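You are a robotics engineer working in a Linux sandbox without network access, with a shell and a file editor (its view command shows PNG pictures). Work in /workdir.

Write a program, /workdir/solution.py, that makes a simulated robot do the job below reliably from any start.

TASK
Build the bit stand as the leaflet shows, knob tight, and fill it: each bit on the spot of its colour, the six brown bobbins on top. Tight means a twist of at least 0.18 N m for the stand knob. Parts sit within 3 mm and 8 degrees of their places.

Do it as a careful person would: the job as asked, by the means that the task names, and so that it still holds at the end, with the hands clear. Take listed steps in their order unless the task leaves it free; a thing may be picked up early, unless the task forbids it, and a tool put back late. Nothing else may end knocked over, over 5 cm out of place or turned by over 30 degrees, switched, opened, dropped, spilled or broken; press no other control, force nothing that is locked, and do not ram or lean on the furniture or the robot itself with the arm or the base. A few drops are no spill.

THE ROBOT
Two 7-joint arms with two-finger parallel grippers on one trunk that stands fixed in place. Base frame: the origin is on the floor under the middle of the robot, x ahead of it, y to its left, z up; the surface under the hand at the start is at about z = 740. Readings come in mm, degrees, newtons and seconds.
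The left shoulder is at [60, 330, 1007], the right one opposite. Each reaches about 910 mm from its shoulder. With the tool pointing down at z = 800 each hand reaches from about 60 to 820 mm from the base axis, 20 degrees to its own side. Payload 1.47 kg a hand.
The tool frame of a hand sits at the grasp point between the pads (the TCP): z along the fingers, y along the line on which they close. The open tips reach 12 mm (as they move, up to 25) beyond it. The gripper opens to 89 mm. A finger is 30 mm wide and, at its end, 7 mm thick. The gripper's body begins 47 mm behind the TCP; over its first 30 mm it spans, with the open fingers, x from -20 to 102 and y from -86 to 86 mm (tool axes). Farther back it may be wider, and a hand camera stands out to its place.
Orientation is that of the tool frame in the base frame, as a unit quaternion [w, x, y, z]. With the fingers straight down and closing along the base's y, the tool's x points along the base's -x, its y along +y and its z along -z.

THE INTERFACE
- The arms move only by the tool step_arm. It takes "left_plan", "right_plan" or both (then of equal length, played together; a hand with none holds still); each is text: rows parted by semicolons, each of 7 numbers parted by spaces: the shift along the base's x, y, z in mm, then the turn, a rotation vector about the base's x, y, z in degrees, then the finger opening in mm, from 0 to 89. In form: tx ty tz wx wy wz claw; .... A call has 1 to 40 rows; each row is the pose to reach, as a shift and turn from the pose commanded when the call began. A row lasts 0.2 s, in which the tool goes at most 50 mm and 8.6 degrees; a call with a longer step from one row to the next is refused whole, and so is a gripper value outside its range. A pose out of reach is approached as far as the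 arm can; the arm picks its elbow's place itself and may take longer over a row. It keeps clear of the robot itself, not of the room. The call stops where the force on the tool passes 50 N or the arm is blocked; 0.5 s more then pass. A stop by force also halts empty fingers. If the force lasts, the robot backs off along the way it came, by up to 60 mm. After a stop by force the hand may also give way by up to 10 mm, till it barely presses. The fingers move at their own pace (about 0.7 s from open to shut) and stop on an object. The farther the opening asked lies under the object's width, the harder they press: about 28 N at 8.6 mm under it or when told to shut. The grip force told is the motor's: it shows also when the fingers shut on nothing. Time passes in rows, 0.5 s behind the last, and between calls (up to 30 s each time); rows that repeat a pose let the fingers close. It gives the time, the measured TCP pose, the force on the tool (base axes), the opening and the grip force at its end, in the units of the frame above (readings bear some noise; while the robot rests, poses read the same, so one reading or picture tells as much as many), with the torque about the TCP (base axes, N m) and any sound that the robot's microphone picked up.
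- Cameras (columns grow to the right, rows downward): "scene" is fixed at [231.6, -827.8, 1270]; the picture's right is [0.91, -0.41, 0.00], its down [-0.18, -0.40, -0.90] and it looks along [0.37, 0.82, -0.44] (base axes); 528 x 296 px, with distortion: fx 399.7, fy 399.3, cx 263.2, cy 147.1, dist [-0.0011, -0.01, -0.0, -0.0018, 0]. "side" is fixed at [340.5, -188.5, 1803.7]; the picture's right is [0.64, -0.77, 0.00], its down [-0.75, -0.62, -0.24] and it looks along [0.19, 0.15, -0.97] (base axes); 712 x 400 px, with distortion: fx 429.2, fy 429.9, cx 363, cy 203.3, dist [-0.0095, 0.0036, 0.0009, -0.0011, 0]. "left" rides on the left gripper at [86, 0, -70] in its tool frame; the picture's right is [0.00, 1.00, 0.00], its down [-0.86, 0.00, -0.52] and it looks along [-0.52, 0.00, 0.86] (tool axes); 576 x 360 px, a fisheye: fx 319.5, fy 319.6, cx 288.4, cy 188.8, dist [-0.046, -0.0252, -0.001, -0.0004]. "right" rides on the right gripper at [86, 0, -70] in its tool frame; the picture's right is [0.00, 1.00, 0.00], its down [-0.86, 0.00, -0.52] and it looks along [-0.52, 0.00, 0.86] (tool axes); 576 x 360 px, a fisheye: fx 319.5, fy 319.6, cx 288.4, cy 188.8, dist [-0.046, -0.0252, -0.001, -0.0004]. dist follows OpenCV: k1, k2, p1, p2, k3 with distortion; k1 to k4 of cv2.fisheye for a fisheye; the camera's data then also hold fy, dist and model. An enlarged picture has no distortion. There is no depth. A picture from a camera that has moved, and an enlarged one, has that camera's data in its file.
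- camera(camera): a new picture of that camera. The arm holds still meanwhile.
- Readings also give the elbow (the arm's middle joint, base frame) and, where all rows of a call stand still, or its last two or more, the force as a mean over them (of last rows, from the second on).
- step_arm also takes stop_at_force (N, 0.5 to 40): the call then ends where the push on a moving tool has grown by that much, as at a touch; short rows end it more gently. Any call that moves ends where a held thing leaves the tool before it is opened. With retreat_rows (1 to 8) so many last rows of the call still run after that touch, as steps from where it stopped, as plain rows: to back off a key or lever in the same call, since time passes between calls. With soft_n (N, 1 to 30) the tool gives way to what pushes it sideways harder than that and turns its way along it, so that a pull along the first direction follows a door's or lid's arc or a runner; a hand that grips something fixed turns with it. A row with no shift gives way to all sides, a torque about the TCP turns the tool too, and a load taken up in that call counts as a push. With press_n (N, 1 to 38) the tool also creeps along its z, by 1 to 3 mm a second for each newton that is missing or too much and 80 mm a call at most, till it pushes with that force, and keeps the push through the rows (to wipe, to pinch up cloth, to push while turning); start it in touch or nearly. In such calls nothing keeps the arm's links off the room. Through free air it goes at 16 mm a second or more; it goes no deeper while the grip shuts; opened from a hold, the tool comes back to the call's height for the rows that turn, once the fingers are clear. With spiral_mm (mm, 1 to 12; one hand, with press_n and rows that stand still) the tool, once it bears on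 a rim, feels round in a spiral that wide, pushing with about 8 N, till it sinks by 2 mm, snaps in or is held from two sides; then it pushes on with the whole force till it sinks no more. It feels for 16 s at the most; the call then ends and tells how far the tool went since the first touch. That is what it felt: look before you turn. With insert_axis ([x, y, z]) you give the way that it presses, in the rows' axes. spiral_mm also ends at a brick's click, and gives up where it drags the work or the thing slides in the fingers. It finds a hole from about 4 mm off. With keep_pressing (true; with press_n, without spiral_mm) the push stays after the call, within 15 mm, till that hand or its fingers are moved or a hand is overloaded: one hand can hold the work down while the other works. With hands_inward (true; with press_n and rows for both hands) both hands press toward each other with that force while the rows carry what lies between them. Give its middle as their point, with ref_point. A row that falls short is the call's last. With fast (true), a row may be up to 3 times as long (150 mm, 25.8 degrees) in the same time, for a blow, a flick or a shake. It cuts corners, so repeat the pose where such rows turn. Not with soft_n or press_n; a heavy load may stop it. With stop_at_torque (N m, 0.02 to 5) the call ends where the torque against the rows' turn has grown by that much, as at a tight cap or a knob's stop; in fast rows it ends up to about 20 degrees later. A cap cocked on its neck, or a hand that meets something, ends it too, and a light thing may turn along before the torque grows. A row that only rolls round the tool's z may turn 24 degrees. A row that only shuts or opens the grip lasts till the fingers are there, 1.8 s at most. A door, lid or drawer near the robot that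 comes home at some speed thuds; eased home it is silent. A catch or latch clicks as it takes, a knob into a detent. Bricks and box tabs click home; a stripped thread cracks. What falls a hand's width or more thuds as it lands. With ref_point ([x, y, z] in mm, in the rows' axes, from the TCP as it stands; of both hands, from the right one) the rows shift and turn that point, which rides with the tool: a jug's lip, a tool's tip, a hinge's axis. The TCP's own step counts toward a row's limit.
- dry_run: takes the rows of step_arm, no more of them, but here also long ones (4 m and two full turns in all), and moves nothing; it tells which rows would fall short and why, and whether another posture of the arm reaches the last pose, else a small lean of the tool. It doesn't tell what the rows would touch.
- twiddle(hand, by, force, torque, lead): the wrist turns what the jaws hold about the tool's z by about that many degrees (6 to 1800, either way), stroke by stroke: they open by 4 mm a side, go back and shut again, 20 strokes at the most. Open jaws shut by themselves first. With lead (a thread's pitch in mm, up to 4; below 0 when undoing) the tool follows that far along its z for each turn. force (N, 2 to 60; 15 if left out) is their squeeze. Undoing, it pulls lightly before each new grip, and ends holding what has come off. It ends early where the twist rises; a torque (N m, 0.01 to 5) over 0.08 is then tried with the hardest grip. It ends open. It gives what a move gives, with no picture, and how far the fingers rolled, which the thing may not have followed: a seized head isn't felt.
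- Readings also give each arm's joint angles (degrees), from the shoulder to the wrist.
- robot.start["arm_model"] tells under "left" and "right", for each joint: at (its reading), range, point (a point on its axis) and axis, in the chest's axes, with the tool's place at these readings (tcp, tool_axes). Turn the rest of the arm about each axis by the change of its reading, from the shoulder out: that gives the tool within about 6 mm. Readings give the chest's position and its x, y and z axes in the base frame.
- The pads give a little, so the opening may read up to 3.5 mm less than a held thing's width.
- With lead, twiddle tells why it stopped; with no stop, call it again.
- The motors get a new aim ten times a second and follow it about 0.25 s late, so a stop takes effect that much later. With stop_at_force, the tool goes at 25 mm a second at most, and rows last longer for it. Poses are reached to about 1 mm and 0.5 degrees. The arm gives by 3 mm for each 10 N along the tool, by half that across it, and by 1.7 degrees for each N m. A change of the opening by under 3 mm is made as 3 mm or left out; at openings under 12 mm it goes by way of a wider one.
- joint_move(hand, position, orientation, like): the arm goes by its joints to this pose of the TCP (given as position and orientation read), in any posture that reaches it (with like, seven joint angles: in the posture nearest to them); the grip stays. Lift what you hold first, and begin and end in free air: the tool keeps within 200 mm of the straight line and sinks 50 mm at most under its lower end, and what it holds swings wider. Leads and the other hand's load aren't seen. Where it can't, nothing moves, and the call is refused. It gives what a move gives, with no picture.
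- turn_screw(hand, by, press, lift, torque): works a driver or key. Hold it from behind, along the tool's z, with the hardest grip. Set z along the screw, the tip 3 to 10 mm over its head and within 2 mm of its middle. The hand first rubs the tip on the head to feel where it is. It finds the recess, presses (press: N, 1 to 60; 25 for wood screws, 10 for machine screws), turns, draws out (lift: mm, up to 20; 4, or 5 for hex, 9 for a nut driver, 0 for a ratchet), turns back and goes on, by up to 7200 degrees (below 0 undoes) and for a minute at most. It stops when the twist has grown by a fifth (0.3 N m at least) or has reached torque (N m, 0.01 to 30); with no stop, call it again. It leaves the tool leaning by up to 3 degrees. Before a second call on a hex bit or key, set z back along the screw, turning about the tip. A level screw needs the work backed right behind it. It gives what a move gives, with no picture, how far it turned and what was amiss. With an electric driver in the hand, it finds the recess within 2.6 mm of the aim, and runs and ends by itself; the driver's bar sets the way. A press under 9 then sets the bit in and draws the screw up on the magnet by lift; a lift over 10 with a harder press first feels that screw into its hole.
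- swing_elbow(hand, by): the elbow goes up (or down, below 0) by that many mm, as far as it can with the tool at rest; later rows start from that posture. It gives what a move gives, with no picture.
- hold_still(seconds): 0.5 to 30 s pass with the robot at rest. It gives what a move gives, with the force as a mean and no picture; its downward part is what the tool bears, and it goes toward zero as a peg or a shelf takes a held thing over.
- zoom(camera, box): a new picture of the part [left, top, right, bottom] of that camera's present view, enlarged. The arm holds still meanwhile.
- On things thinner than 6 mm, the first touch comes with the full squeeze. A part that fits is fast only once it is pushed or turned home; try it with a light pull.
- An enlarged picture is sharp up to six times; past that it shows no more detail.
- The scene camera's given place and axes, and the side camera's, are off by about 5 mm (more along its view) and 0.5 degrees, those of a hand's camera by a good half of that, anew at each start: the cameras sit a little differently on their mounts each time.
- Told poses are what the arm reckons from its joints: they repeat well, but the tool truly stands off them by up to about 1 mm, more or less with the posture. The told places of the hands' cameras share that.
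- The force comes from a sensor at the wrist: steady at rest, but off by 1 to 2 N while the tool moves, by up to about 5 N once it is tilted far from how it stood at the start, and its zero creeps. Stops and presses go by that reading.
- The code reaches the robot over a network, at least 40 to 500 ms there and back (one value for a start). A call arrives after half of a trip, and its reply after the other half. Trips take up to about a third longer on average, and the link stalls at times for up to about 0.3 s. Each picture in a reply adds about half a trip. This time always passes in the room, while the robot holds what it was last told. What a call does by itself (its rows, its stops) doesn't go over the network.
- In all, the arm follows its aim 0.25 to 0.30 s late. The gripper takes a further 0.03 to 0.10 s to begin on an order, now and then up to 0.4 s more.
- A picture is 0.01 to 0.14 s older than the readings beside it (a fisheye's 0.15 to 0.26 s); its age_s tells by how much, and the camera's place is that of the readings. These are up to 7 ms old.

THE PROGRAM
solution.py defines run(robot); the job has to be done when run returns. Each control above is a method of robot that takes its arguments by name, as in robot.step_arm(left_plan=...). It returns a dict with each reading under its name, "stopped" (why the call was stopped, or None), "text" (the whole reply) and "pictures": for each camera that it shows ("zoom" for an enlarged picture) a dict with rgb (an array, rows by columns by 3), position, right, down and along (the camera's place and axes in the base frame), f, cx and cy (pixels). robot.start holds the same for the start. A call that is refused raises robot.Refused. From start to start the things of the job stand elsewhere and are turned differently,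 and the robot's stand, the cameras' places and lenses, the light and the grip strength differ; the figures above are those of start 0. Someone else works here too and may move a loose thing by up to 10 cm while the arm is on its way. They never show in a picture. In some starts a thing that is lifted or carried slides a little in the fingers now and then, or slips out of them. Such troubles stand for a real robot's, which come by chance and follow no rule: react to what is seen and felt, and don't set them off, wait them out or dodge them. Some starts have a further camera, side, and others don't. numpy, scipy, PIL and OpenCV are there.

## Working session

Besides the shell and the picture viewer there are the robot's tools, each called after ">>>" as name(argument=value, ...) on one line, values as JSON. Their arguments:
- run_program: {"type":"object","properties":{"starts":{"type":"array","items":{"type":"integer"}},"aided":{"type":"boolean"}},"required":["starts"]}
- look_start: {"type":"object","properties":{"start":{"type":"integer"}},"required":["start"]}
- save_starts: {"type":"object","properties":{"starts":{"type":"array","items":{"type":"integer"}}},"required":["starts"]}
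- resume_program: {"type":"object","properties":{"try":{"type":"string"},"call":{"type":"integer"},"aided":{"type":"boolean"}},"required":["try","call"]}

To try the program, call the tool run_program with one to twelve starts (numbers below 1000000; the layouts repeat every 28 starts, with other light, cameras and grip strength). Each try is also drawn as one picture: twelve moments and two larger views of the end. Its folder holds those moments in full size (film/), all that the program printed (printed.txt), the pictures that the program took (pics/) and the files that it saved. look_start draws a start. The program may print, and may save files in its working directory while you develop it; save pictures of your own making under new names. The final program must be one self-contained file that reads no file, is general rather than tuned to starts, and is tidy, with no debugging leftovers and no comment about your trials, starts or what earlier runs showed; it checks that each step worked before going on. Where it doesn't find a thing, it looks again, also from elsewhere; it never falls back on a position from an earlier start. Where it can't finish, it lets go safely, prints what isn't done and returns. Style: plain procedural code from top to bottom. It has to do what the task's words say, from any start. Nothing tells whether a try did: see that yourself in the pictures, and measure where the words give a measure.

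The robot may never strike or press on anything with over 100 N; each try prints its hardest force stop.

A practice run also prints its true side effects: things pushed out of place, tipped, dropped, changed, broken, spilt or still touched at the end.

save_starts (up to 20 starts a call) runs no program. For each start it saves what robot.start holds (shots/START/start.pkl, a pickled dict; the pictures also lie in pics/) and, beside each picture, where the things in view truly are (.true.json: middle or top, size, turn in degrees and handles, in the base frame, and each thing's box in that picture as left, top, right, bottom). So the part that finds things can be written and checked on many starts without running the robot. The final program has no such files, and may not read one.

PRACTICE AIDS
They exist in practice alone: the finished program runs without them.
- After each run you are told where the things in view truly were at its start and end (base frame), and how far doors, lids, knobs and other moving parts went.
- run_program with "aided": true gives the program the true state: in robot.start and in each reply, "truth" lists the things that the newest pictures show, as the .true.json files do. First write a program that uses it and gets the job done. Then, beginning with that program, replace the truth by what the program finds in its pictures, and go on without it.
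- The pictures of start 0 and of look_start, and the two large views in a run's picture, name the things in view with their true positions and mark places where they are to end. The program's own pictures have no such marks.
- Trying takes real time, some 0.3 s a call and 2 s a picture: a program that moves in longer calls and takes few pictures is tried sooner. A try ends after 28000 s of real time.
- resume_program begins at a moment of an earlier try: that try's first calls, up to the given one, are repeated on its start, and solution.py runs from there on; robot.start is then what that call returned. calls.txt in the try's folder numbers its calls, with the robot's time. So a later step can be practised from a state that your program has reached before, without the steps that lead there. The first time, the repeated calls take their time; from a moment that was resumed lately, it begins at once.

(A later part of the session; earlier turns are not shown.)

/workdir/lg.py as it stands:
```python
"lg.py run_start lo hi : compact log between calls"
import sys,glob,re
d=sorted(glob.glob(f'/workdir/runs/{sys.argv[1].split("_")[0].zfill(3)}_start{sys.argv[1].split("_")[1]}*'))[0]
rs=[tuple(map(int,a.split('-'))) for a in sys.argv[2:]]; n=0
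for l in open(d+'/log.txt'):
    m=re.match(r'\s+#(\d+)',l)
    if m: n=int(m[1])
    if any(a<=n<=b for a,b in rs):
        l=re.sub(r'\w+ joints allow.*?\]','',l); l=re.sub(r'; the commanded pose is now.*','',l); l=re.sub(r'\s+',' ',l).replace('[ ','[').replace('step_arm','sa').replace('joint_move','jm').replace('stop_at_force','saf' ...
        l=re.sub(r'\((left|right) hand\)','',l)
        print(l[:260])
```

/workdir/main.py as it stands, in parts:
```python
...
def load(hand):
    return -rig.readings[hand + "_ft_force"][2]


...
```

```bash
cd /workdir && python lg.py 31_50 194-305 | cut -c1-200 | grep -v "^ fit\b.*s0\.[6-9]" | head -120
```

```text
 #194 sa l6 t342 p[580. -100.1 974.2] w20.8 g0.0 F[-0.5 0.6 1.1] M-0.03 J[46 22 -3 99 -36 34 -118] 
=== orange bit call 194 t342 real 431 cpu 36 
 #195 sa l3 t343 p[580.1 -100.3 974.7] w88.7 g0.0 F[-0.4 0.6 0.8] M-0.04 J[46 22 -3 99 -36 34 -118] 
 #196 jm l t347 p[580.3 140. 980.9] w88.7 g0.1 F[-0.7 0. 1. ] M0.01 J[29 -2 -7 130 -40 22 36] 
 #199 jm l t351 p[605.6 231.6 979.8] w88.7 g0.0 F[-0.2 1.2 0.9] M-0.07 J[27 -2 -18 130 39 21 -35] 
 stock 2.0s red82@723,214,762/0.2 purple74@694,120,761/-0.5 orange73@636,173,761/-0.0 pink64@615,155,763/0.0 
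 plan_fitting 0.6s <kind=orange p=[635.85 172.83 761.15] R=[-0.99 0.15 -0.02] score=0.73> [[left, right], None] 
 plan_shifting 1.5s [left, <kind=orange p=[-33. 0. 20.] R=[-1. 0. -0.] lean=90 touch=[-0. -0. -27.]>, [668.12 167.9 781.73], z[0.02 -0. -1. ]] 
 #202 sa l3 t358 p[605.6 231.4 980. ] w7.1 g0.0 F[0.2 1.2 1.2] M-0.08 J[27 -2 -18 130 39 21 -35] 
 #203 jm l t360 p[667.8 168.2 975. ] w7.1 g0.0 F[0.3 0.4 0. ] M-0.01 J[15 32 0 73 0 75 6] 
 #204 sa l6 {'saf': 5} t367 p[668.5 167.8 813.5] w7.1 g0.1 F[0.2 0.3 0.3] M-0.01 J[15 40 0 86 0 53 6] 
 #207 sa l1 t370 p[667.9 168.3 815. ] w7.1 g0.1 F[-0.1 0.6 0.1] M-0.01 J[15 38 0 89 0 50 7] 
 #208 sa l13 {'saf': 3} t373 p[668.2 167.5 782.9] w7.1 g0.1 F[0.5 0.6 0.1] M-0.01 J[15 41 0 90 0 46 7] 
 #209 sa l3 t374 p[668.4 167.4 783.1] w0.0 g20.3 F[0.4 0.5 0.6] M-0.01 J[15 41 0 90 0 46 7] 
 #210 sa l2 t376 p[668. 168.5 832.6] w0.0 g20.5 F[0.4 0.7 0.3] M-0.02 J[15 36 0 89 0 51 7] 
 fit check_grip n[212] d[0. 0. 0.] t[0. 0. 0.] s0.00 
 fit check_grip n[212] d[0. 0. 0.] t[0. 0. 0.] s0.00 
orange bit: the orange part is not to be seen in the fingers 
 #213 sa l6 t379 p[667.7 168. 974.6] w0.0 g20.8 F[0.2 0.4 0.1] M-0.02 J[15 29 0 77 0 71 7] 
 #214 jm l t382 p[353.6 -20.2 974.8] w0.0 g20.5 F[0.2 0.4 0.3] M0.0 J[43 -3 7 119 0 64 -110] 
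 #215 sa l6 {'saf': 5} t390 p[352.9 -20.4 783.3] w0.0 g20.6 F[0.6 0.4 0.3] M-0.01 J[49 16 1 132 -1 33 -108] 
 #216 sa l9 {'saf': 2} t393 p[352.9 -20.6 766.1] w0.0 g19.9 F[0. 0.4 0.6] M-0.01 J[49 18 1 132 -2 30 -108] 
 #217 sa l3 t394 p[352.9 -20.6 766.2] w8.1 g0.1 F[0.1 0.6 0.5] M-0.01 J[49 18 1 132 -2 30 -108] 
 #218 sa l1 t395 p[352.6 -19.8 801.6] w8.1 g0.1 F[0.4 0.1 -0.1] M-0.01 J[48 13 2 131 -2 36 -108] 
 #219 sa l6 t397 p[352.8 -19.4 975. ] w8.1 g0.1 F[0.1 0.2 0.1] M-0.02 J[47 -3 3 119 0 64 -109] 
=== orange bit call 219 t397 real 477 cpu 40 
 #220 jm l t401 p[450. 495.6 1014.9] w8.1 g0.0 F[0.3 2.2 0.1] M-0.06 J[-27 -5 -9 116 25 79 63] 
 #221 jm r t405 p[403. -91.8 975.9] w88.7 g0.0 F[0.9 -0.6 -0.4] M0.08 J[15 -10 0 133 47 68 -113] 
 #224 jm r t410 p[335.8 -48. 987.2] w88.7 g0.0 F[0.2 -0.2 -0.3] M0.01 J[43 -14 3 128 0 68 0] 
 #225 jm r t413 p[292.1 18.7 974.8] w88.7 g0.0 F[-0.9 -1.4 1. ] M0.18 J[72 -9 5 133 -47 68 114] 
 stock 1.2s 
 #228 sa l3 t417 p[449.8 495. 1015.6] w88.7 g0.0 F[0.8 2.1 0.4] M-0.09 J[-27 -5 -9 116 25 79 64] 
 #229 jm r t419 p[456.6 -226.2 1008.4] w88.7 g0.0 F[0.2 -0.2 -0.2] M0.01 J[18 -10 2 121 -11 74 88] 
 #230 jm r t421 p[449.7 -495.5 1015.1] w88.7 g0.1 F[0.5 -0.6 -0.4] M0.05 J[-32 -5 -4 116 25 79 64] 
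 #231 jm l t423 p[450.1 223.3 1014.2] w88.7 g0.0 F[0.4 -0.8 0.2] M0.01 J[24 -12 -1 123 -14 73 94] 
 #232 jm l t425 p[273.5 -17.2 975.3] w88.7 g0.0 F[-0.3 -0.4 1.4] M0.04 J[75 -13 6 138 -52 67 124] 
 #235 jm l t429 p[330.4 35.4 991.5] w88.7 g0.0 F[0.1 0.4 0.1] M-0.01 J[48 -14 1 128 -3 67 6] 
 #236 jm l t432 p[416.4 71.8 975.4] w88.7 g0.0 F[0.6 3. 0.2] M0.03 J[23 -6 -6 130 47 66 -112] 
 stock 2.0s 
 #239 jm l t438 p[530.1 159.3 993.2] w88.7 g0.0 F[0.5 0.2 0.3] M-0.01 J[18 -7 1 125 4 44 -39] 
 #240 jm l t440 p[581.2 138.5 980.5] w88.7 g0.0 F[-0.2 0.3 0.7] M-0.02 J[13 -2 9 130 -40 22 36] 
 #243 jm l t444 p[605.6 227.8 980.1] w88.7 g0.1 F[0.1 1.5 0.9] M-0.1 J[11 -2 -1 130 38 21 -34] 
 stock 2.0s red83@723,214,761/0.0 purple74@694,120,761/-0.5 orange73@636,170,761/-0.0 pink63@615,155,763/-0.0 
 plan_fitting 0.4s <kind=orange p=[636.2 169.96 761.15] R=[-1. -0. -0.02] score=0.73> [[left, right], None] 
 plan_shifting 1.0s [left, <kind=orange p=[-36. 0. 20.] R=[-1. 0. -0.] lean=90 touch=[-0. -0. -27.]>, [671.83 170.01 781.8 ], z[0.02 0. -1. ]] 
 #246 sa l3 t450 p[605.3 227.3 979.9] w7.1 g0.1 F[-0.2 1.2 0.9] M-0.07 J[11 -2 -1 130 37 21 -34] 
 #247 jm l t452 p[671.6 169.6 974.7] w7.1 g0.1 F[0.2 0.6 0.2] M0.0 J[15 32 0 71 0 76 15] 
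 #248 sa l6 {'saf': 5} t460 p[672.7 170.4 814.6] w7.1 g0.0 F[0.5 0. 0.3] M0.0 J[14 40 0 85 0 54 15] 
 #251 sa l1 t462 p[671.3 170.3 814.2] w7.1 g0.1 F[0.5 0.2 -0.2] M-0.01 J[15 39 0 89 -1 50 16] 
 #252 sa l12 {'saf': 3} t465 p[671.1 170. 782.6] w7.1 g0.1 F[0.6 0.5 -0.2] M-0.01 J[15 42 0 89 -1 46 16] 
 #253 sa l3 t466 p[671.2 169.9 782.8] w0.0 g21.8 F[0.5 0.6 0.3] M-0.01 J[15 42 0 89 -1 46 16] 
 #254 sa l2 t467 p[671.1 170.2 833.2] w0.0 g21.5 F[0.7 0.4 -0.4] M-0.01 J[15 37 0 88 -1 52 16] 
 fit check_grip n[256] d[0. 0. 0.] t[0. 0. 0.] s0.00 
 fit check_grip n[256] d[0. 0. 0.] t[0. 0. 0.] s0.00 
orange bit: the orange part is not to be seen in the fingers 
 #257 sa l6 t471 p[670.9 170.4 973.8] w0.0 g21.7 F[0.3 0.1 -0.6] M-0.01 J[15 30 0 75 -1 72 15] 
 #258 jm l t474 p[351. -20.6 975.3] w0.0 g21.9 F[0.6 0.6 -0.5] M0.0 J[44 -3 7 119 1 64 -110] 
 #259 sa l6 {'saf': 5} t482 p[351.8 -21.4 782.2] w0.0 g21.4 F[0.5 0.4 -0.5] M0.0 J[49 16 1 132 0 33 -110] 
 #260 sa l9 {'saf': 2} t485 p[351.9 -21.7 765.4] w0.0 g21.3 F[0.8 0.9 0.1] M-0.01 J[49 18 1 132 0 30 -110] 
 #261 sa l3 t486 p[351.8 -21.6 765.4] w8.1 g0.0 F[0.8 0.7 0.1] M-0.01 J[49 18 1 132 0 30 -110] 
 #262 sa l1 t487 p[351.2 -20.6 800.5] w8.1 g0.2 F[0.4 0.7 -0.1] M-0.02 J[49 13 2 132 0 35 -110] 
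 #263 sa l6 t489 p[351.5 -20.8 974.9] w8.1 g0.0 F[0.6 0.4 -0.9] M-0.01 J[47 -3 3 119 0 64 -110] 
=== orange bit call 263 t489 real 555 cpu 47 
 #264 jm l t493 p[450. 495.2 1015.1] w8.1 g0.1 F[0.8 2.3 -0.1] M-0.1 J[-26 -5 -10 116 25 79 64] 
 #265 jm r t497 p[413.4 -101.6 974.8] w88.7 g0.0 F[1.2 -0.3 -0.1] M0.11 J[9 -7 2 131 48 72 -115] 
 #268 jm r t500 p[356.7 4.5 992.8] w88.7 g0.2 F[0.9 -0.5 -0.6] M0.05 J[43 -13 0 130 17 53 -72] 
 stock 1.7s 
 #271 sa l3 t504 p[450.1 494.9 1015. ] w88.7 g0.1 F[0.7 2.4 -0.3] M-0.09 J[-26 -5 -10 116 25 79 64] 
 #272 jm r t508 p[450.3 -495.2 1014.9] w88.7 g0.0 F[0.4 -0.3 -0.3] M0.04 J[-29 -5 -7 116 25 79 64] 
 #273 jm l t510 p[449.5 220.6 1013.2] w88.7 g0.0 F[0.4 0.3 -0.3] M0.01 J[25 -12 -2 122 -14 74 94] 
 #274 jm l t512 p[271.5 -20.4 975.2] w88.7 g0.1 F[-0.4 0.3 1.4] M-0.03 J[76 -12 6 138 -53 68 125] 
 #277 jm l t516 p[324.1 26.8 994.4] w88.7 g0.0 F[0.3 0.4 -0.5] M-0.01 J[49 -15 2 128 -3 66 7] 
 #278 jm l t519 p[409.1 63.1 975.6] w88.7 g0.1 F[1. 3.1 0.2] M0.0 J[21 -8 -2 131 46 64 -110] 
 stock 1.4s 
 #281 jm l t524 p[526.9 152.4 987.7] w88.7 g0.2 F[0.7 0.6 0. ] M-0.04 J[14 -7 6 127 6 42 -40] 
 #282 jm l t526 p[583.7 146.1 979.7] w88.7 g0.1 F[0. 0.9 1. ] M-0.08 J[15 -2 5 130 -35 20 31] 
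 #285 jm l t530 p[606. 227. 980.1] w88.7 g0.1 F[-0.1 1.4 0.7] M-0.1 J[14 -2 -4 130 38 21 -34] 
 stock 1.6s red83@723,214,761/0.0 purple74@695,120,761/-0.5 orange72@638,168,761/-0.0 pink63@615,155,763/0.0 
 plan_fitting 0.6s <kind=orange p=[637.73 168.26 761.17] R=[-0.99 -0.1 -0.02] score=0.72> [[left, right], None] 
 plan_shifting 1.0s [left, <kind=orange p=[33. 0. 21.] R=[1. 0. 0.] lean=-90 touch=[-0. -0. -27.]>, [670.09 171.51 782.9 ], z[0.02 0. -1. ]] 
 #288 sa l3 t537 p[606. 226.7 979.9] w7.8 g0.0 F[-0.1 1.6 0.6] M-0.11 J[14 -2 -4 130 37 20 -34] 
 #289 jm l t540 p[670.3 171.6 974.7] w7.8 g0.1 F[0.4 0.1 -0.6] M-0.02 J[14 32 1 72 -1 75 -159] 
 #290 sa l6 {'saf': 5} t547 p[670. 171.6 814.7] w7.8 g0.0 F[0.7 0.6 -0.3] M-0.02 J[13 40 2 87 -2 53 -158] 
 #293 sa l1 t550 p[670.3 170.9 814.2] w7.8 g0.2 F[0.6 0.2 0.1] M-0.01 J[12 41 3 83 -2 56 -159] 
 #294 sa l13 {'saf': 3} t553 p[670.9 171.1 781.1] w7.8 g0.1 F[0.4 0.5 0.1] M-0.01 J[14 44 1 84 0 53 -160] 
 #295 sa l3 t554 p[670.9 171.1 781.1] w3.1 g25.3 F[0.4 0.4 0.3] M-0.01 J[14 44 1 84 0 53 -160] 
 #296 sa l2 t556 p[671.2 171.7 831.7] w3.1 g24.9 F[0.6 0.4 -0.5] M-0.02 J[13 40 2 82 -1 59 -160] 
 grip <kind=orange p=[33.36 -0.08 20.66] R=[1. -0. -0.01] lean=-90 touch=[-0. -0. -27.] hand=left> 
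 #299 sa l6 t559 p[670.5 171.8 974.8] w3.1 g25.6 F[1. 0.3 -0.3] M-0.02 J[12 34 3 68 -1 79 -159] 
 #300 jm l t564 p[353.3 -20.3 975.2] w3.1 g24.6 F[1. 0.8 -0.5] M-0.02 J[45 -2 4 118 1 64 69] 
 #301 sa l6 {'saf': 5} t573 p[353.3 -19.6 783.6] w2.8 g25.3 F[0.4 0.5 -0.2] M-0.01 J[48 16 1 131 1 33 68] 
 #302 sa l9 {'saf': 2} t575 p[353.4 -19.5 769.1] w2.8 g24.9 F[0.8 0.4 -0.1] M-0.02 J[48 18 1 131 1 31 68] STOP row 9 : touch; the commanded pose now lies on the row's line, as far along as the tool go
 #303 sa l3 t576 p[353.3 -19.7 769.1] w8.1 g0.0 F[0.5 0.6 -0.2] M-0.01 J[48 18 1 131 1 31 69] 
 #304 sa l1 t577 p[353.2 -19.4 803.8] w8.1 g0.1 F[0.4 0.4 0. ] M-0.02 J[48 13 1 131 1 36 69] 
 #305 sa l6 t579 p[352.8 -19.3 974.9] w8.1 g0.0 F[0.8 0.4 -0.7] M-0.02 J[47 -3 2 119 1 64 69] 
=== orange bit call 305 t579 real 661 cpu 53 
```

```bash
cd /workdir && ls runs/031_start50/dbg | awk -F_ '$1>=194 && $1<=305' | tr '\n' ' '; cat mm.py
```

```text
0198_peer.jpg 0201_peer.jpg 0206_look_at.jpg 0212_look_at.jpg 0223_peer.jpg 0227_peer.jpg 0234_peer.jpg 0238_peer.jpg 0242_peer.jpg 0245_peer.jpg 0250_look_at.jpg 0256_look_at.jpg 0267_peer.jpg 0270_peer.jpg 0276_peer.jpg 0280_peer.jpg 0284_peer.jpg 0287_peer.jpg 0292_look_at.jpg 0298_look_at.jpg "mm.py run_start n1 n2 ... : montage of dbg pictures (prefix match or a-b range) -> tmp/m.png"
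import sys,glob,os,cv2,numpy as np
d=sorted(glob.glob(f'/workdir/runs/{sys.argv[1].split("_")[0].zfill(3)}_start{sys.argv[1].split("_")[1]}*'))[0]
fs=sorted(glob.glob(d+'/dbg/*.jpg')); sel=[]; W=int(os.environ.get('W',320)); 
for a in sys.argv[2:]:
    name=None
    if ':' in a: a,name=a.split(':')
    lo,hi=map(int,a.split('-')) if '-' in a else (int(a),int(a))
    sel+=[f for f in fs if lo<=int(os.path.basename(f)[:4])<=hi and (not name or name in os.path.basename(f))]
cols=min(len(sel),1280//W); rows=-(-len(sel)//cols); M=np.zeros((rows*W,cols*W,3),np.uint8)
for k,f in enumerate(sel):
    im=cv2.imread(f); s=W/max(im.shape[:2]); im=cv2.resize(im,None,fx=s,fy=s,interpolation=cv2.INTER_AREA if s<1 else cv2.INTER_CUBIC)[:W,:W]
    y,x=k//cols*W,k%cols*W; M[y:y+im.shape[0],x:x+im.shape[1]]=im; cv2.putText(M,os.path.basename(f)[:-4],(x+3,y+13),0,0.45,(0,255,255),1)
cv2.imwrite('/workdir/tmp/m.png',M); print(len(sel))
```

```bash
cd /workdir && W=420 python mm.py 31_50 198 206 212 250 292 298; python lg.py 31_50 205-207 249-251 291-293 | grep fit
```

```text
6
```

View /workdir/tmp/m.png

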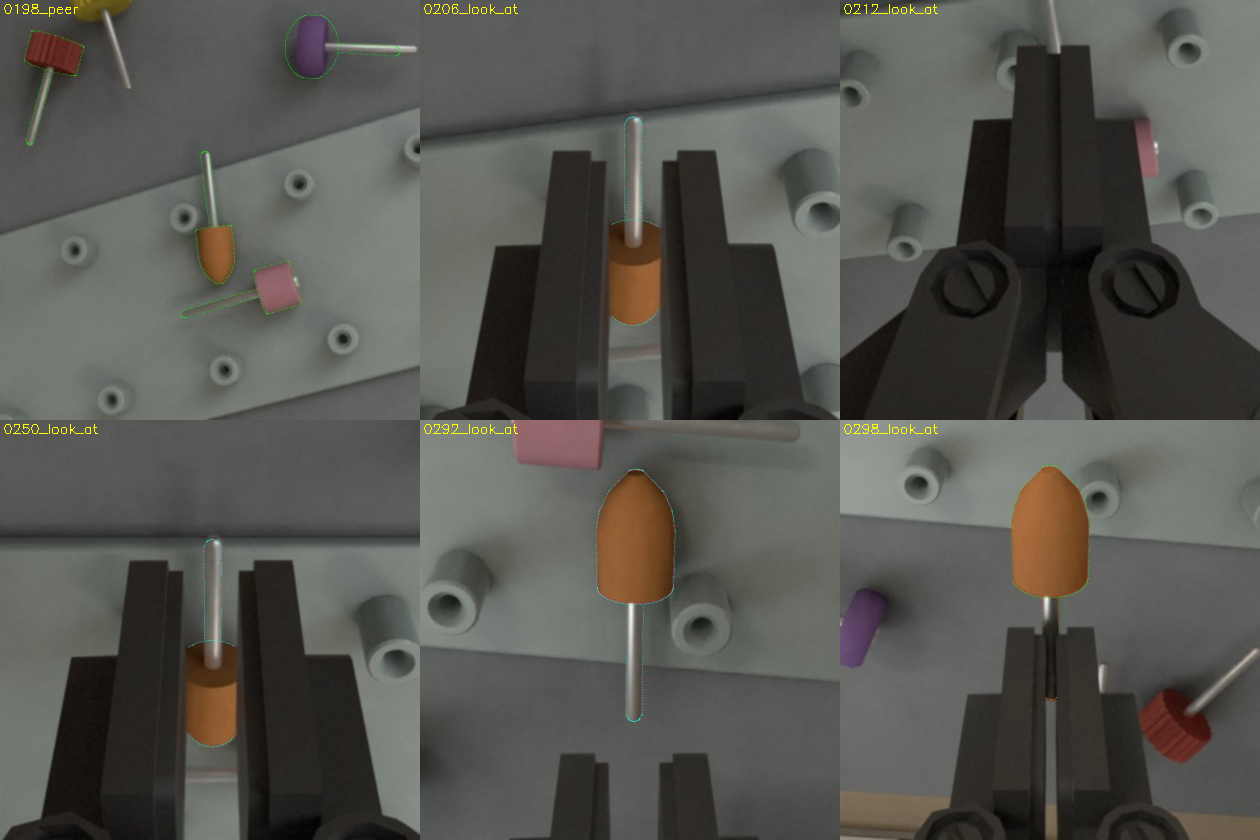

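```bash
cd /workdir && cat > t89.py <<'E'
import pickle,glob,sys,numpy as np
import main as M
np.set_printoptions(precision=1,suppress=True)
for run in sys.argv[1:]:
  for d in sorted(glob.glob(f'runs/{run}_start*')):
    fs=sorted(glob.glob(d+'/state/*.pkl'),key=lambda f:int(f.split('/')[-1][:-4]))
    if not fs: continue
    w,r=pickle.load(open(fs[0],'rb')); w2,_=pickle.load(open(fs[-1],'rb'))
    print(d,w['base'].p,w2['base'].p,round(w['table'],1),w['mat'].p,[k.p[2].round(1) for k in w['racks']], [(p.kind,p.p[2].round(1)) for p in w['parts'] if p.kind in('orange','black') and p.score>.6])
E
python t89.py 031 024; grep -n "def ground" -A16 src/e_scene.py; grep -n "THICK\|RACK" src/d_models.py src/e_scene.py | head -20
```

```text
runs/031_start50 [619.8 -39.6 771.9] [620.9 -41.7 771.9] 741.6 [619.3 -38.5 750.6] [np.float64(754.6), np.float64(754.6)] [('orange', np.float64(761.1)), ('black', np.float64(757.1))]
runs/031_start51 [612.8  65.8 770.4] [613.9  64.5 770.4] 740.1 [669.9  58.9 749.1] [np.float64(753.1), np.float64(753.1)] [('black', np.float64(755.3)), ('orange', np.float64(757.8))]
runs/031_start52 [620.4 -39.5 770.5] [621.6 -41.  770.5] 740.2 [620.4 -38.3 749.2] [np.float64(753.2), np.float64(753.2)] [('black', np.float64(755.6)), ('orange', np.float64(759.6))]
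runs/031_start53 [604.6 -42.6 770.6] [606.6 -43.6 770.6] 740.3 [620.9 -40.7 749.3] [np.float64(753.3), np.float64(753.3)] [('orange', np.float64(757.9)), ('black', np.float64(755.3))]
runs/031_start68 [620.5 -39.8 769.9] [622.  -41.2 769.9] 739.6 [620.7 -39.9 748.6] [np.float64(752.6), np.float64(752.6)] [('black', np.float64(755.4)), ('orange', np.float64(756.9))]
runs/031_start70 [620.3 -39.9 770.1] [621.9 -41.3 770.1] 739.8 [620.4 -38.5 748.8] [np.float64(752.8), np.float64(752.8)] [('black', np.float64(761.2)), ('orange', np.float64(746.4))]
runs/031_start71 [598.3 -41.5 769.4] [600.2 -42.4 769.4] 739.1 [619.4 -39.8 748.1] [np.float64(752.1), np.float64(752.1)] [('orange', np.float64(755.6)), ('black', np.float64(756.1))]
runs/031_start72 [619.  -39.4 769.5] [619.7 -40.5 769.5] 739.2 [619.2 -38.2 748.2] [np.float64(752.2), np.float64(752.2)] [('black', np.float64(754.4)), ('orange', np.float64(756.9))]
runs/031_start74 [621.1 -39.4 769.5] [622.1 -41.2 769.5] 739.2 [621.  -38.3 748.2] [np.float64(752.2), np.float64(752.2)] [('orange', np.float64(755.2)), ('black', np.float64(764.7))]
runs/031_start77 [669.2 -40.3 770.2] [670.2 -42.8 770.2] 739.9 [669.2 -38.9 748.9] [np.float64(752.9), np.float64(752.9)] [('orange', np.float64(757.4)), ('black', np.float64(761.2))]
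runs/031_start82 [620.5  10.  770.2] [622.5   8.6 770.2] 739.9 [620.2  11.  748.9] [np.float64(752.9), np.float64(752.9)] [('black', np.float64(764.0)), ('orange', np.float64(756.7))]
runs/031_start83 [621.5  11.3 770. ] [619.3   8.1 770. ] 739.7 [619.9  11.1 748.7] [np.float64(752.7), np.float64(752.7)] [('black', np.float64(754.9)), ('orange', np.float64(756.9))]
runs/024_start14 [620.3 -39.4 770.5] [620.8 -39.6 770.5] 740.2 [620.1 -39.9 749.2] [np.float64(753.2), np.float64(753.2)] [('black', np.float64(759.6)), ('orange', np.float64(746.7))]
runs/024_start15 [599.8 -41.3 770.2] [588.2 -33.  770.2] 739.9 [621.  -40.7 748.9] [np.float64(752.9), np.float64(752.9)] [('orange', np.float64(756.6)), ('black', np.float64(757.1))]
runs/024_start16 [621.  -39.5 770.5] [618.9 -37.7 770.5] 740.2 [621.1 -40.2 749.2] [np.float64(753.2), np.float64(753.2)] [('black', np.float64(756.0)), ('orange', np.float64(755.9))]
runs/024_start17 [619.3 -40.5 769. ] [621.4 -43.  769. ] 738.7 [619.4 -40.7 747.7] [np.float64(751.7), np.float64(751.7)] [('orange', np.float64(756.0)), ('black', np.float64(756.3))]
runs/024_start18 [619.7 -39.9 770.5] [621.  -40.3 770.5] 740.2 [620.1 -38.6 749.2] [np.float64(753.2), np.float64(753.2)] [('orange', np.float64(756.8)), ('black', np.float64(765.7))]
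runs/024_start19 [619.6  60.2 770.5] [620.6  57.9 770.5] 740.2 [619.8  61.3 749.2] [np.float64(753.2), np.float64(753.2)] [('black', np.float64(755.4))]
runs/024_start20 [620.4 -40.2 769.4] [621.8 -40.9 769.4] 739.1 [620.5 -40.6 748.1] [np.float64(752.1), np.float64(752.1)] [('black', np.float64(760.5)), ('orange', np.float64(756.3))]
runs/024_start21 [670.5 -39.1 771.7] [672.6 -40.9 771.7] 741.4 [670.2 -38.  750.4] [np.float64(754.4), np.float64(754.4)] [('orange', np.float64(758.8)), ('black', np.float64(763.9))]
runs/024_start22 [620.1 -39.3 770.3] [616.  -39.9 770.3] 740.0 [619.9 -38.  749. ] [np.float64(753.0), np.float64(753.0)] [('black', np.float64(756.9)), ('orange', np.float64(759.6))]
runs/024_start23 [615.   66.2 770.1] [613.6  66.8 770.1] 739.8 [670.9  61.8 748.8] [np.float64(752.8), np.float64(752.8)] [('black', np.float64(754.9)), ('orange', np.float64(759.0))]
runs/024_start24 [620.5 -40.2 769.8] [639.2 -14.5 769.8] 739.5 [620.5 -40.8 748.5] [np.float64(752.5), np.float64(752.5)] [('black', np.float64(760.5)), ('orange', np.float64(759.6))]
runs/024_start25 [603.7 -42.3 770.3] [605.4 -43.1 770.3] 740.0 [619.8 -38.9 749. ] [np.float64(753.0), np.float64(753.0)] [('orange', np.float64(757.0)), ('black', np.float64(757.4))]
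118:def ground(points):
119-    """The height of the table, mat, rack or base under each point."""
120-    height = np.full(np.shape(points)[:-1], world.table)
121-    for top in [world.mat] + world.racks:
122-        height = np.where((np.abs((points - top.p) @ top.R[:, :2]) < np.array(top.size) / 2).all(-1), top.p[2], height)
123-    return np.where(length(flat(points - world.base.p)) < BASE_RADIUS, world.base.p[2], height)
124-
125-
126-def on_map(points):
127-    return ((points >= MAP[0, 0]) & (points <= MAP[-1, -1]))[..., :2].all(-1)
128-
129-
130-def behind_leaflet(points):
131-    if world.leaflet is None:
132-        return np.zeros(np.shape(points)[:-1], bool)
133-    local = (flat(points) - flat(world.leaflet.p)) @ world.leaflet.R
134-    return (local[..., 0] > 5) & (np.abs(local[..., 1]) < LEAFLET_SIZE[1] / 2 + 40)
src/d_models.py:22:BASE_RADIUS, BASE_THICKNESS, ROD_HEIGHT, THREAD_PITCH = 90.0, 21.3, 98.5, 1.5
src/d_models.py:24:MAT_THICKNESS, RACK_THICKNESS = 9.0, 4.0
src/d_models.py:72:RACKS = [((88, 204), grid([-26.8, 26.8], np.arange(-2, 3) * 42.3, [0]).reshape(-1, 3)),  # size, posts
src/e_scene.py:110:    mat_top = world.base.p[2] - BASE_THICKNESS
src/e_scene.py:111:    world.table = mat_top - MAT_THICKNESS
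src/e_scene.py:114:    world.racks = [find_slab(views, size, posts, mat_top + RACK_THICKNESS, near) for size, posts in RACKS]
```

```bash
cd /workdir && for s in 50 51 52 53 68 70 71 72 74 77 82 83; do echo -n "$s: "; grep "   cal " runs/031_start$s/log.txt | awk '{printf "%s %.1f  ", $2, $NF}'; grep "fit find_base" runs/031_start$s/log.txt | sed -n '3,8p' | sed 's/.*d\[/[/; s/\] t\[.*\] s/] /' | tr -s ' ' | tr '\n' ' '; echo; done; grep "   cal " runs/031_start50/log.txt; grep -h "sunk" runs/031_start50/log.txt | awk '{printf "%s ", $NF}' | cut -c1-600; echo;  grep -h "sunk" runs/031_start71/log.txt | awk '{printf "%s ", $NF}' | cut -c1-600
```

```text
50: right 771.9  left 769.8  [-0.71 -0.61 0.37] 0.79 [-0. -0.01 0. ] 0.79 [ 0.76 -0.35 1.06] 0.78 [-0. 0. 0.] 0.78 [-0.69 -0.57 0. ] 0.79 [ 0. -0. 0.] 0.79 
51: right 770.3  left 770.1  [-0.15 -0.17 -0.29] 0.78 [0. 0.01 0. ] 0.78 [-0.39 -0.46 0.19] 0.78 [0.01 0. 0. ] 0.78 [-0.18 -0.17 0. ] 0.78 [0.01 0. 0. ] 0.78 
52: right 770.5  left 770.4  [-0.12 -0.5 0.18] 0.81 [-0. 0. 0.] 0.81 [-0.04 -0.18 -0.01] 0.81 [0. 0. 0.] 0.81 [-0.12 -0.5 0. ] 0.81 [ 0. -0. 0.] 0.81 
53: right 770.5  left 770.5  [ 0.57 -0.55 -0.05] 0.80 [ 0.02 -0.02 0. ] 0.80 [ 0.55 -0.46 0.05] 0.80 [ 0. -0. 0.] 0.79 [ 0.6 -0.55 0. ] 0.80 [ 0.01 -0.01 0. ] 0.80 
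68: right 770.7  left 769.6  [-0.04 0.7 -0.58] 0.78 [ 0.01 -0.01 0. ] 0.78 [ 0.21 0.65 -0.19] 0.79 [0. 0. 0.] 0.79 [0.03 0.68 0. ] 0.78 [ 0. -0. 0.] 0.78 
70: right 770.0  left 770.4  [-0.17 0.57 -0.27] 0.82 [0. 0. 0.] 0.82 [-0.14 0.68 -0.14] 0.82 [ 0. -0. 0.] 0.82 [-0.17 0.57 0. ] 0.82 [0. 0. 0.] 0.82 
71: right 769.3  left 770.4  [ 0.22 0.52 -1.13] 0.78 [-0.01 -0. 0. ] 0.78 [-0.17 0.36 -0.48] 0.80 [0. 0. 0.] 0.80 [0.27 0.51 0. ] 0.77 [-0.01 -0.01 0. ] 0.77 
72: right 770.2  left 769.8  [ 0.09 -0.41 0.78] 0.80 [-0. 0. 0.] 0.80 [-0.15 -0.31 -0.51] 0.78 [0. 0. 0.] 0.78 [ 0.03 -0.45 0. ] 0.79 [-0. 0.02 0. ] 0.79 
74: right 770.3  left 770.9  [ 0.64 -0.47 -0.27] 0.81 [-0. 0. 0.] 0.81 [ 0.48 -0.05 -1.16] 0.79 [0. 0. 0.] 0.79 [ 0.62 -0.44 0. ] 0.81 [ 0. -0. 0.] 0.81 
77: right 770.2  left 769.1  [ 0.66 0.19 -0.43] 0.81 [ 0. -0.01 0. ] 0.81 [-0.38 0.04 0.57] 0.81 [0. 0. 0.] 0.81 [0.74 0.15 0. ] 0.80 [ 0. -0. 0.] 0.80 
82: right 770.5  left 770.4  [ 0.08 -0.51 0.16] 0.80 [0. 0. 0.] 0.80 [-0.34 0.61 -0.23] 0.81 [0. 0. 0.] 0.81 [ 0.05 -0.51 0. ] 0.80 [-0. 0. 0.] 0.80 
83: right 770.0  left 769.8  [ 0.77 0.62 -0.61] 0.58 [0.18 0.05 0. ] 0.58 [-0.24 -0.38 0.12] 0.79 [ 0. -0. 0.] 0.79 [0.98 0.76 0. ] 0.58 [-0. 0.01 0. ] 0.58 
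   cal right [-2.21  1.14  7.28 -0.16  0.03 -0.11] [ 0.12 -0.25] 771.8684590728111
   cal left [ 0.06 -0.2  -5.05  0.01  0.37  0.15] [ 0.17 -0.27] 769.7861031631171
9.04] 12.63] 7.87] 13.18] 6.87] 12.77] ] 12.53] 3.67] ] ] 8.37] ] 4.89] 7.99] ] 7.71] 12.55] 8.89] 12.88] 8.81] 12.63] 9.06] 12.48] 3.99] 8.59] 12.47] 8.38] 13.16] 4.35] 9.84] 12.04] 9.36] 13.25] ] 12.74] 

] 13.05] ] 12.99] 0.28] ] 13.48] 8.77] 13.27] 9.41] 13.56] 7.62] 12.88] 8.88] 13.46] 9.86] 13.46] 9.15] 13.28] 9.05] 13.27] 8.81] 12.28] 8.61] 12.92] 8.79] 12.77] 4.43] 8.63] 13.21] 9.55] 13.27] ] 13.43] 4.41] 9.11] 13.54] 
```

```bash
cd /workdir && python lg.py 31_70 218-288 324-360 | grep -v "^ fit\|^ #[0-9]* jm\|^ #[0-9]* sa [lr]3 " | cut -c1-190 | head -90; W=320 python mm.py 31_70 218-288:peer 324-360:peer
```

```text
 #218 sa r6 t405 p[586.2 -96.6 975. ] w20.8 g0.0 F[0.8 1.1 1. ] M-0.1 J[31 11 -2 107 -20 51 -117] 
=== orange bit call 218 t405 real 488 cpu 40 
 stock 4.7s tier90@555,-210,795/1.0 black85@651,119,762/-0.5 white83@695,327,756/-0.2 yellow82@688,284,760/-0.0 brown82@759,-73,755/0.0 pink81@731,147,758/-0.4 orange79@786,97,748/-0.4 brown
 stock 1.6s orange82@786,99,746/0.0 pink75@731,147,758/0.2 
 plan_fitting 0.3s <kind=orange p=[786.23 98.55 746.27] R=[0.28 -0.96 0. ] score=0.82> [[right, left], None] 
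 plan_shifting 0.5s None 
 plan_shove 3.1s [left, [777.77 55.53 771.88], z[0.33 -0.24 -0.91], [-0. 74. 0.]] 
 #253 sa l6 {'saf': 5} t472 p[778.2 55.4 771.9] w0.0 g19.4 F[-0.6 0.1 -0.3] M0.01 J[18 60 3 66 10 31 99] 
 #254 sa l19 {'saf': 4} t477 p[777. 129.3 772.3] w0.0 g19.4 F[-0.6 0.1 -0.2] M0.0 J[11 55 5 76 12 28 91] 
 #255 sa l1 t478 p[777.4 126.5 772.2] w0.0 g19.2 F[-0.6 -0.1 0. ] M0.01 J[11 55 5 75 12 28 91] 
 #256 sa l6 t480 p[777.5 126.3 975.1] w0.0 g19.2 F[-0.1 -0.1 0.1] M0.0 J[12 41 2 66 10 51 96] 
=== orange bit call 256 t480 real 560 cpu 49 
 stock 1.6s orange80@786,152,746/0.0 pink72@732,148,757/0.0 
 plan_fitting 0.4s <kind=orange p=[785.62 152.32 746.42] R=[0.26 -0.97 0.03] score=0.80> [[right, left], None] 
 plan_shifting 0.5s None 
 plan_shove 2.1s [left, [777.16 109.25 771.88], z[0.33 -0.24 -0.91], [-0. 98. 0.]] 
 #266 sa l6 {'saf': 5} t507 p[776.8 108.6 771.4] w0.0 g23.1 F[-0.7 0.2 -0.2] M0.0 J[14 56 4 74 12 28 93] 
 #267 sa l25 {'saf': 4} t513 p[777.4 207.2 771.6] w0.0 g23.0 F[-0.7 -0.1 -0.2] M0.02 J[3 52 7 80 15 27 82] 
 #268 sa l1 t514 p[777.7 204.7 771.6] w0.0 g22.9 F[-0.9 0.2 -0.1] M0.02 J[3 52 6 80 15 27 82] 
 #269 sa l6 t516 p[777.1 204.6 975.8] w0.0 g22.6 F[-0.4 0.1 -0.1] M0.0 J[5 37 3 71 12 51 88] 
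=== orange bit call 269 t516 real 607 cpu 54 
 stock 1.0s orange83@787,230,746/0.0 
 plan_fitting 0.4s <kind=orange p=[786.52 230.48 746.31] R=[0.28 -0.96 0.01] score=0.83> [[right, left], None] 
 plan_shifting 0.4s None 
 plan_shove 0.6s None 
orange bit: the orange part is hemmed in 
=== orange bit call 276 t525 real 622 cpu 57 
 stock 1.0s orange83@786,230,746/0.0 
 plan_fitting 0.3s <kind=orange p=[786.23 230.38 746.29] R=[0.29 -0.96 0. ] score=0.83> [[right, left], None] 
 plan_shifting 0.5s None 
 plan_shove 0.6s None 
orange bit: the orange part is hemmed in 
=== orange bit call 282 t534 real 631 cpu 59 
 stock 1.3s orange82@786,230,746/-0.0 
 plan_fitting 0.4s <kind=orange p=[786.38 230.46 746.3 ] R=[0.29 -0.96 -0.01] score=0.82> [[right, left], None] 
 plan_shifting 0.5s None 
 plan_shove 0.6s None 
orange bit: the orange part is hemmed in 
=== pink bit call 288 t543 real 643 cpu 62 
 #324 sa l6 t611 p[534.7 -39.7 975.8] w21.1 g0.0 F[-0.3 -0.3 -0.6] M0.02 J[42 10 2 114 -43 36 -107] 
=== orange bit call 324 t611 real 714 cpu 64 
 stock 1.0s orange81@786,231,746/-0.0 
 plan_fitting 0.4s <kind=orange p=[786.34 230.56 746.37] R=[0.29 -0.96 -0.03] score=0.81> [[right, left], None] 
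 plan_shifting 0.5s None 
 plan_shove 1.6s [left, [780.37 202.52 770.12], z[0.6 0.13 -0.79], [16.05 59.89 0. ]] 
 #334 sa l6 {'saf': 5} t638 p[780.1 202.2 769.4] w0.0 g22.5 F[-0.2 -0.8 -0.4] M0.08 J[25 52 -19 90 -30 6 37] 
 #335 sa l16 {'saf': 4} t642 p[796.7 262.5 770.5] w0.0 g22.5 F[-0.5 -1.2 1. ] M0.03 J[16 53 -15 89 -30 4 30] 
 #336 sa l1 t644 p[795.6 259.6 770.2] w0.0 g22.4 F[-0.5 -0.6 -0.2] M0.05 J[16 52 -15 89 -30 4 31] 
 #337 sa l6 t646 p[795.5 259.7 974.4] w0.0 g22.6 F[0.1 -0.6 -0.2] M0.06 J[10 31 -3 88 -24 27 16] 
=== orange bit call 337 t646 real 741 cpu 68 
 stock 0.9s orange77@815,273,746/-0.0 
 plan_fitting 0.3s <kind=orange p=[814.54 273.26 746.35] R=[0.37 -0.93 -0.02] score=0.77> [[right, left], None] 
 plan_shifting 0.3s [left, <kind=orange p=[-13. 0. 18.5] R=[0.87 0. 0.5 ] lean=-120 touch=[0. 0. 0.]>, [815.44 270.91 768.82], z[0.18 -0.45 -0.88]] 
 #347 sa l6 {'saf': 5} t668 p[814.9 270.8 800.6] w18.3 g0.0 F[-0.1 0.2 -0.5] M-0.01 J[-6 68 9 44 22 60 -82] 
 #350 sa l1 t671 p[814.9 271.5 801.6] w18.3 g0.1 F[-0.3 0.2 -0.6] M0.0 J[-7 69 9 44 23 61 -83] 
 #351 sa l13 {'saf': 3} t675 p[814.8 271.3 769.9] w18.3 g0.0 F[0.1 0.1 0.2] M-0.02 J[-7 72 10 42 23 59 -84] STOP row 13 : touch; the commanded pose now lies on the row's line, as far along a
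 #353 sa l2 t677 p[814.9 271.3 819.2] w12.7 g27.7 F[-0.5 0.1 -0.1] M0.02 J[-7 67 10 43 22 62 -82] 
 grip <kind=orange p=[-13.4 -0.02 19.44] R=[0.86 -0.01 0.51] lean=-120 touch=[0. 0. 0.] hand=left> 
 #356 sa l6 t681 p[778.7 268.4 975. ] w12.7 g27.8 F[-0.3 0.3 -0.2] M-0.01 J[-9 48 10 53 22 71 -77] 
 #358 sa l6 {'saf': 5} t692 p[384.2 230.1 790.5] w0.0 g20.3 F[0.3 1. -0.4] M0.01 J[0 6 3 144 35 51 -145] STOP row 6 : the held thing left the tool 
orange bit: the part slipped out of the fingers 
 #359 sa l6 t695 p[385.1 229.5 974.3] w0.0 g19.7 F[-0.2 0.4 -0.2] M0.02 J[-1 -14 1 132 26 80 -130] 
=== orange bit call 359 t695 real 788 cpu 70 
22
```

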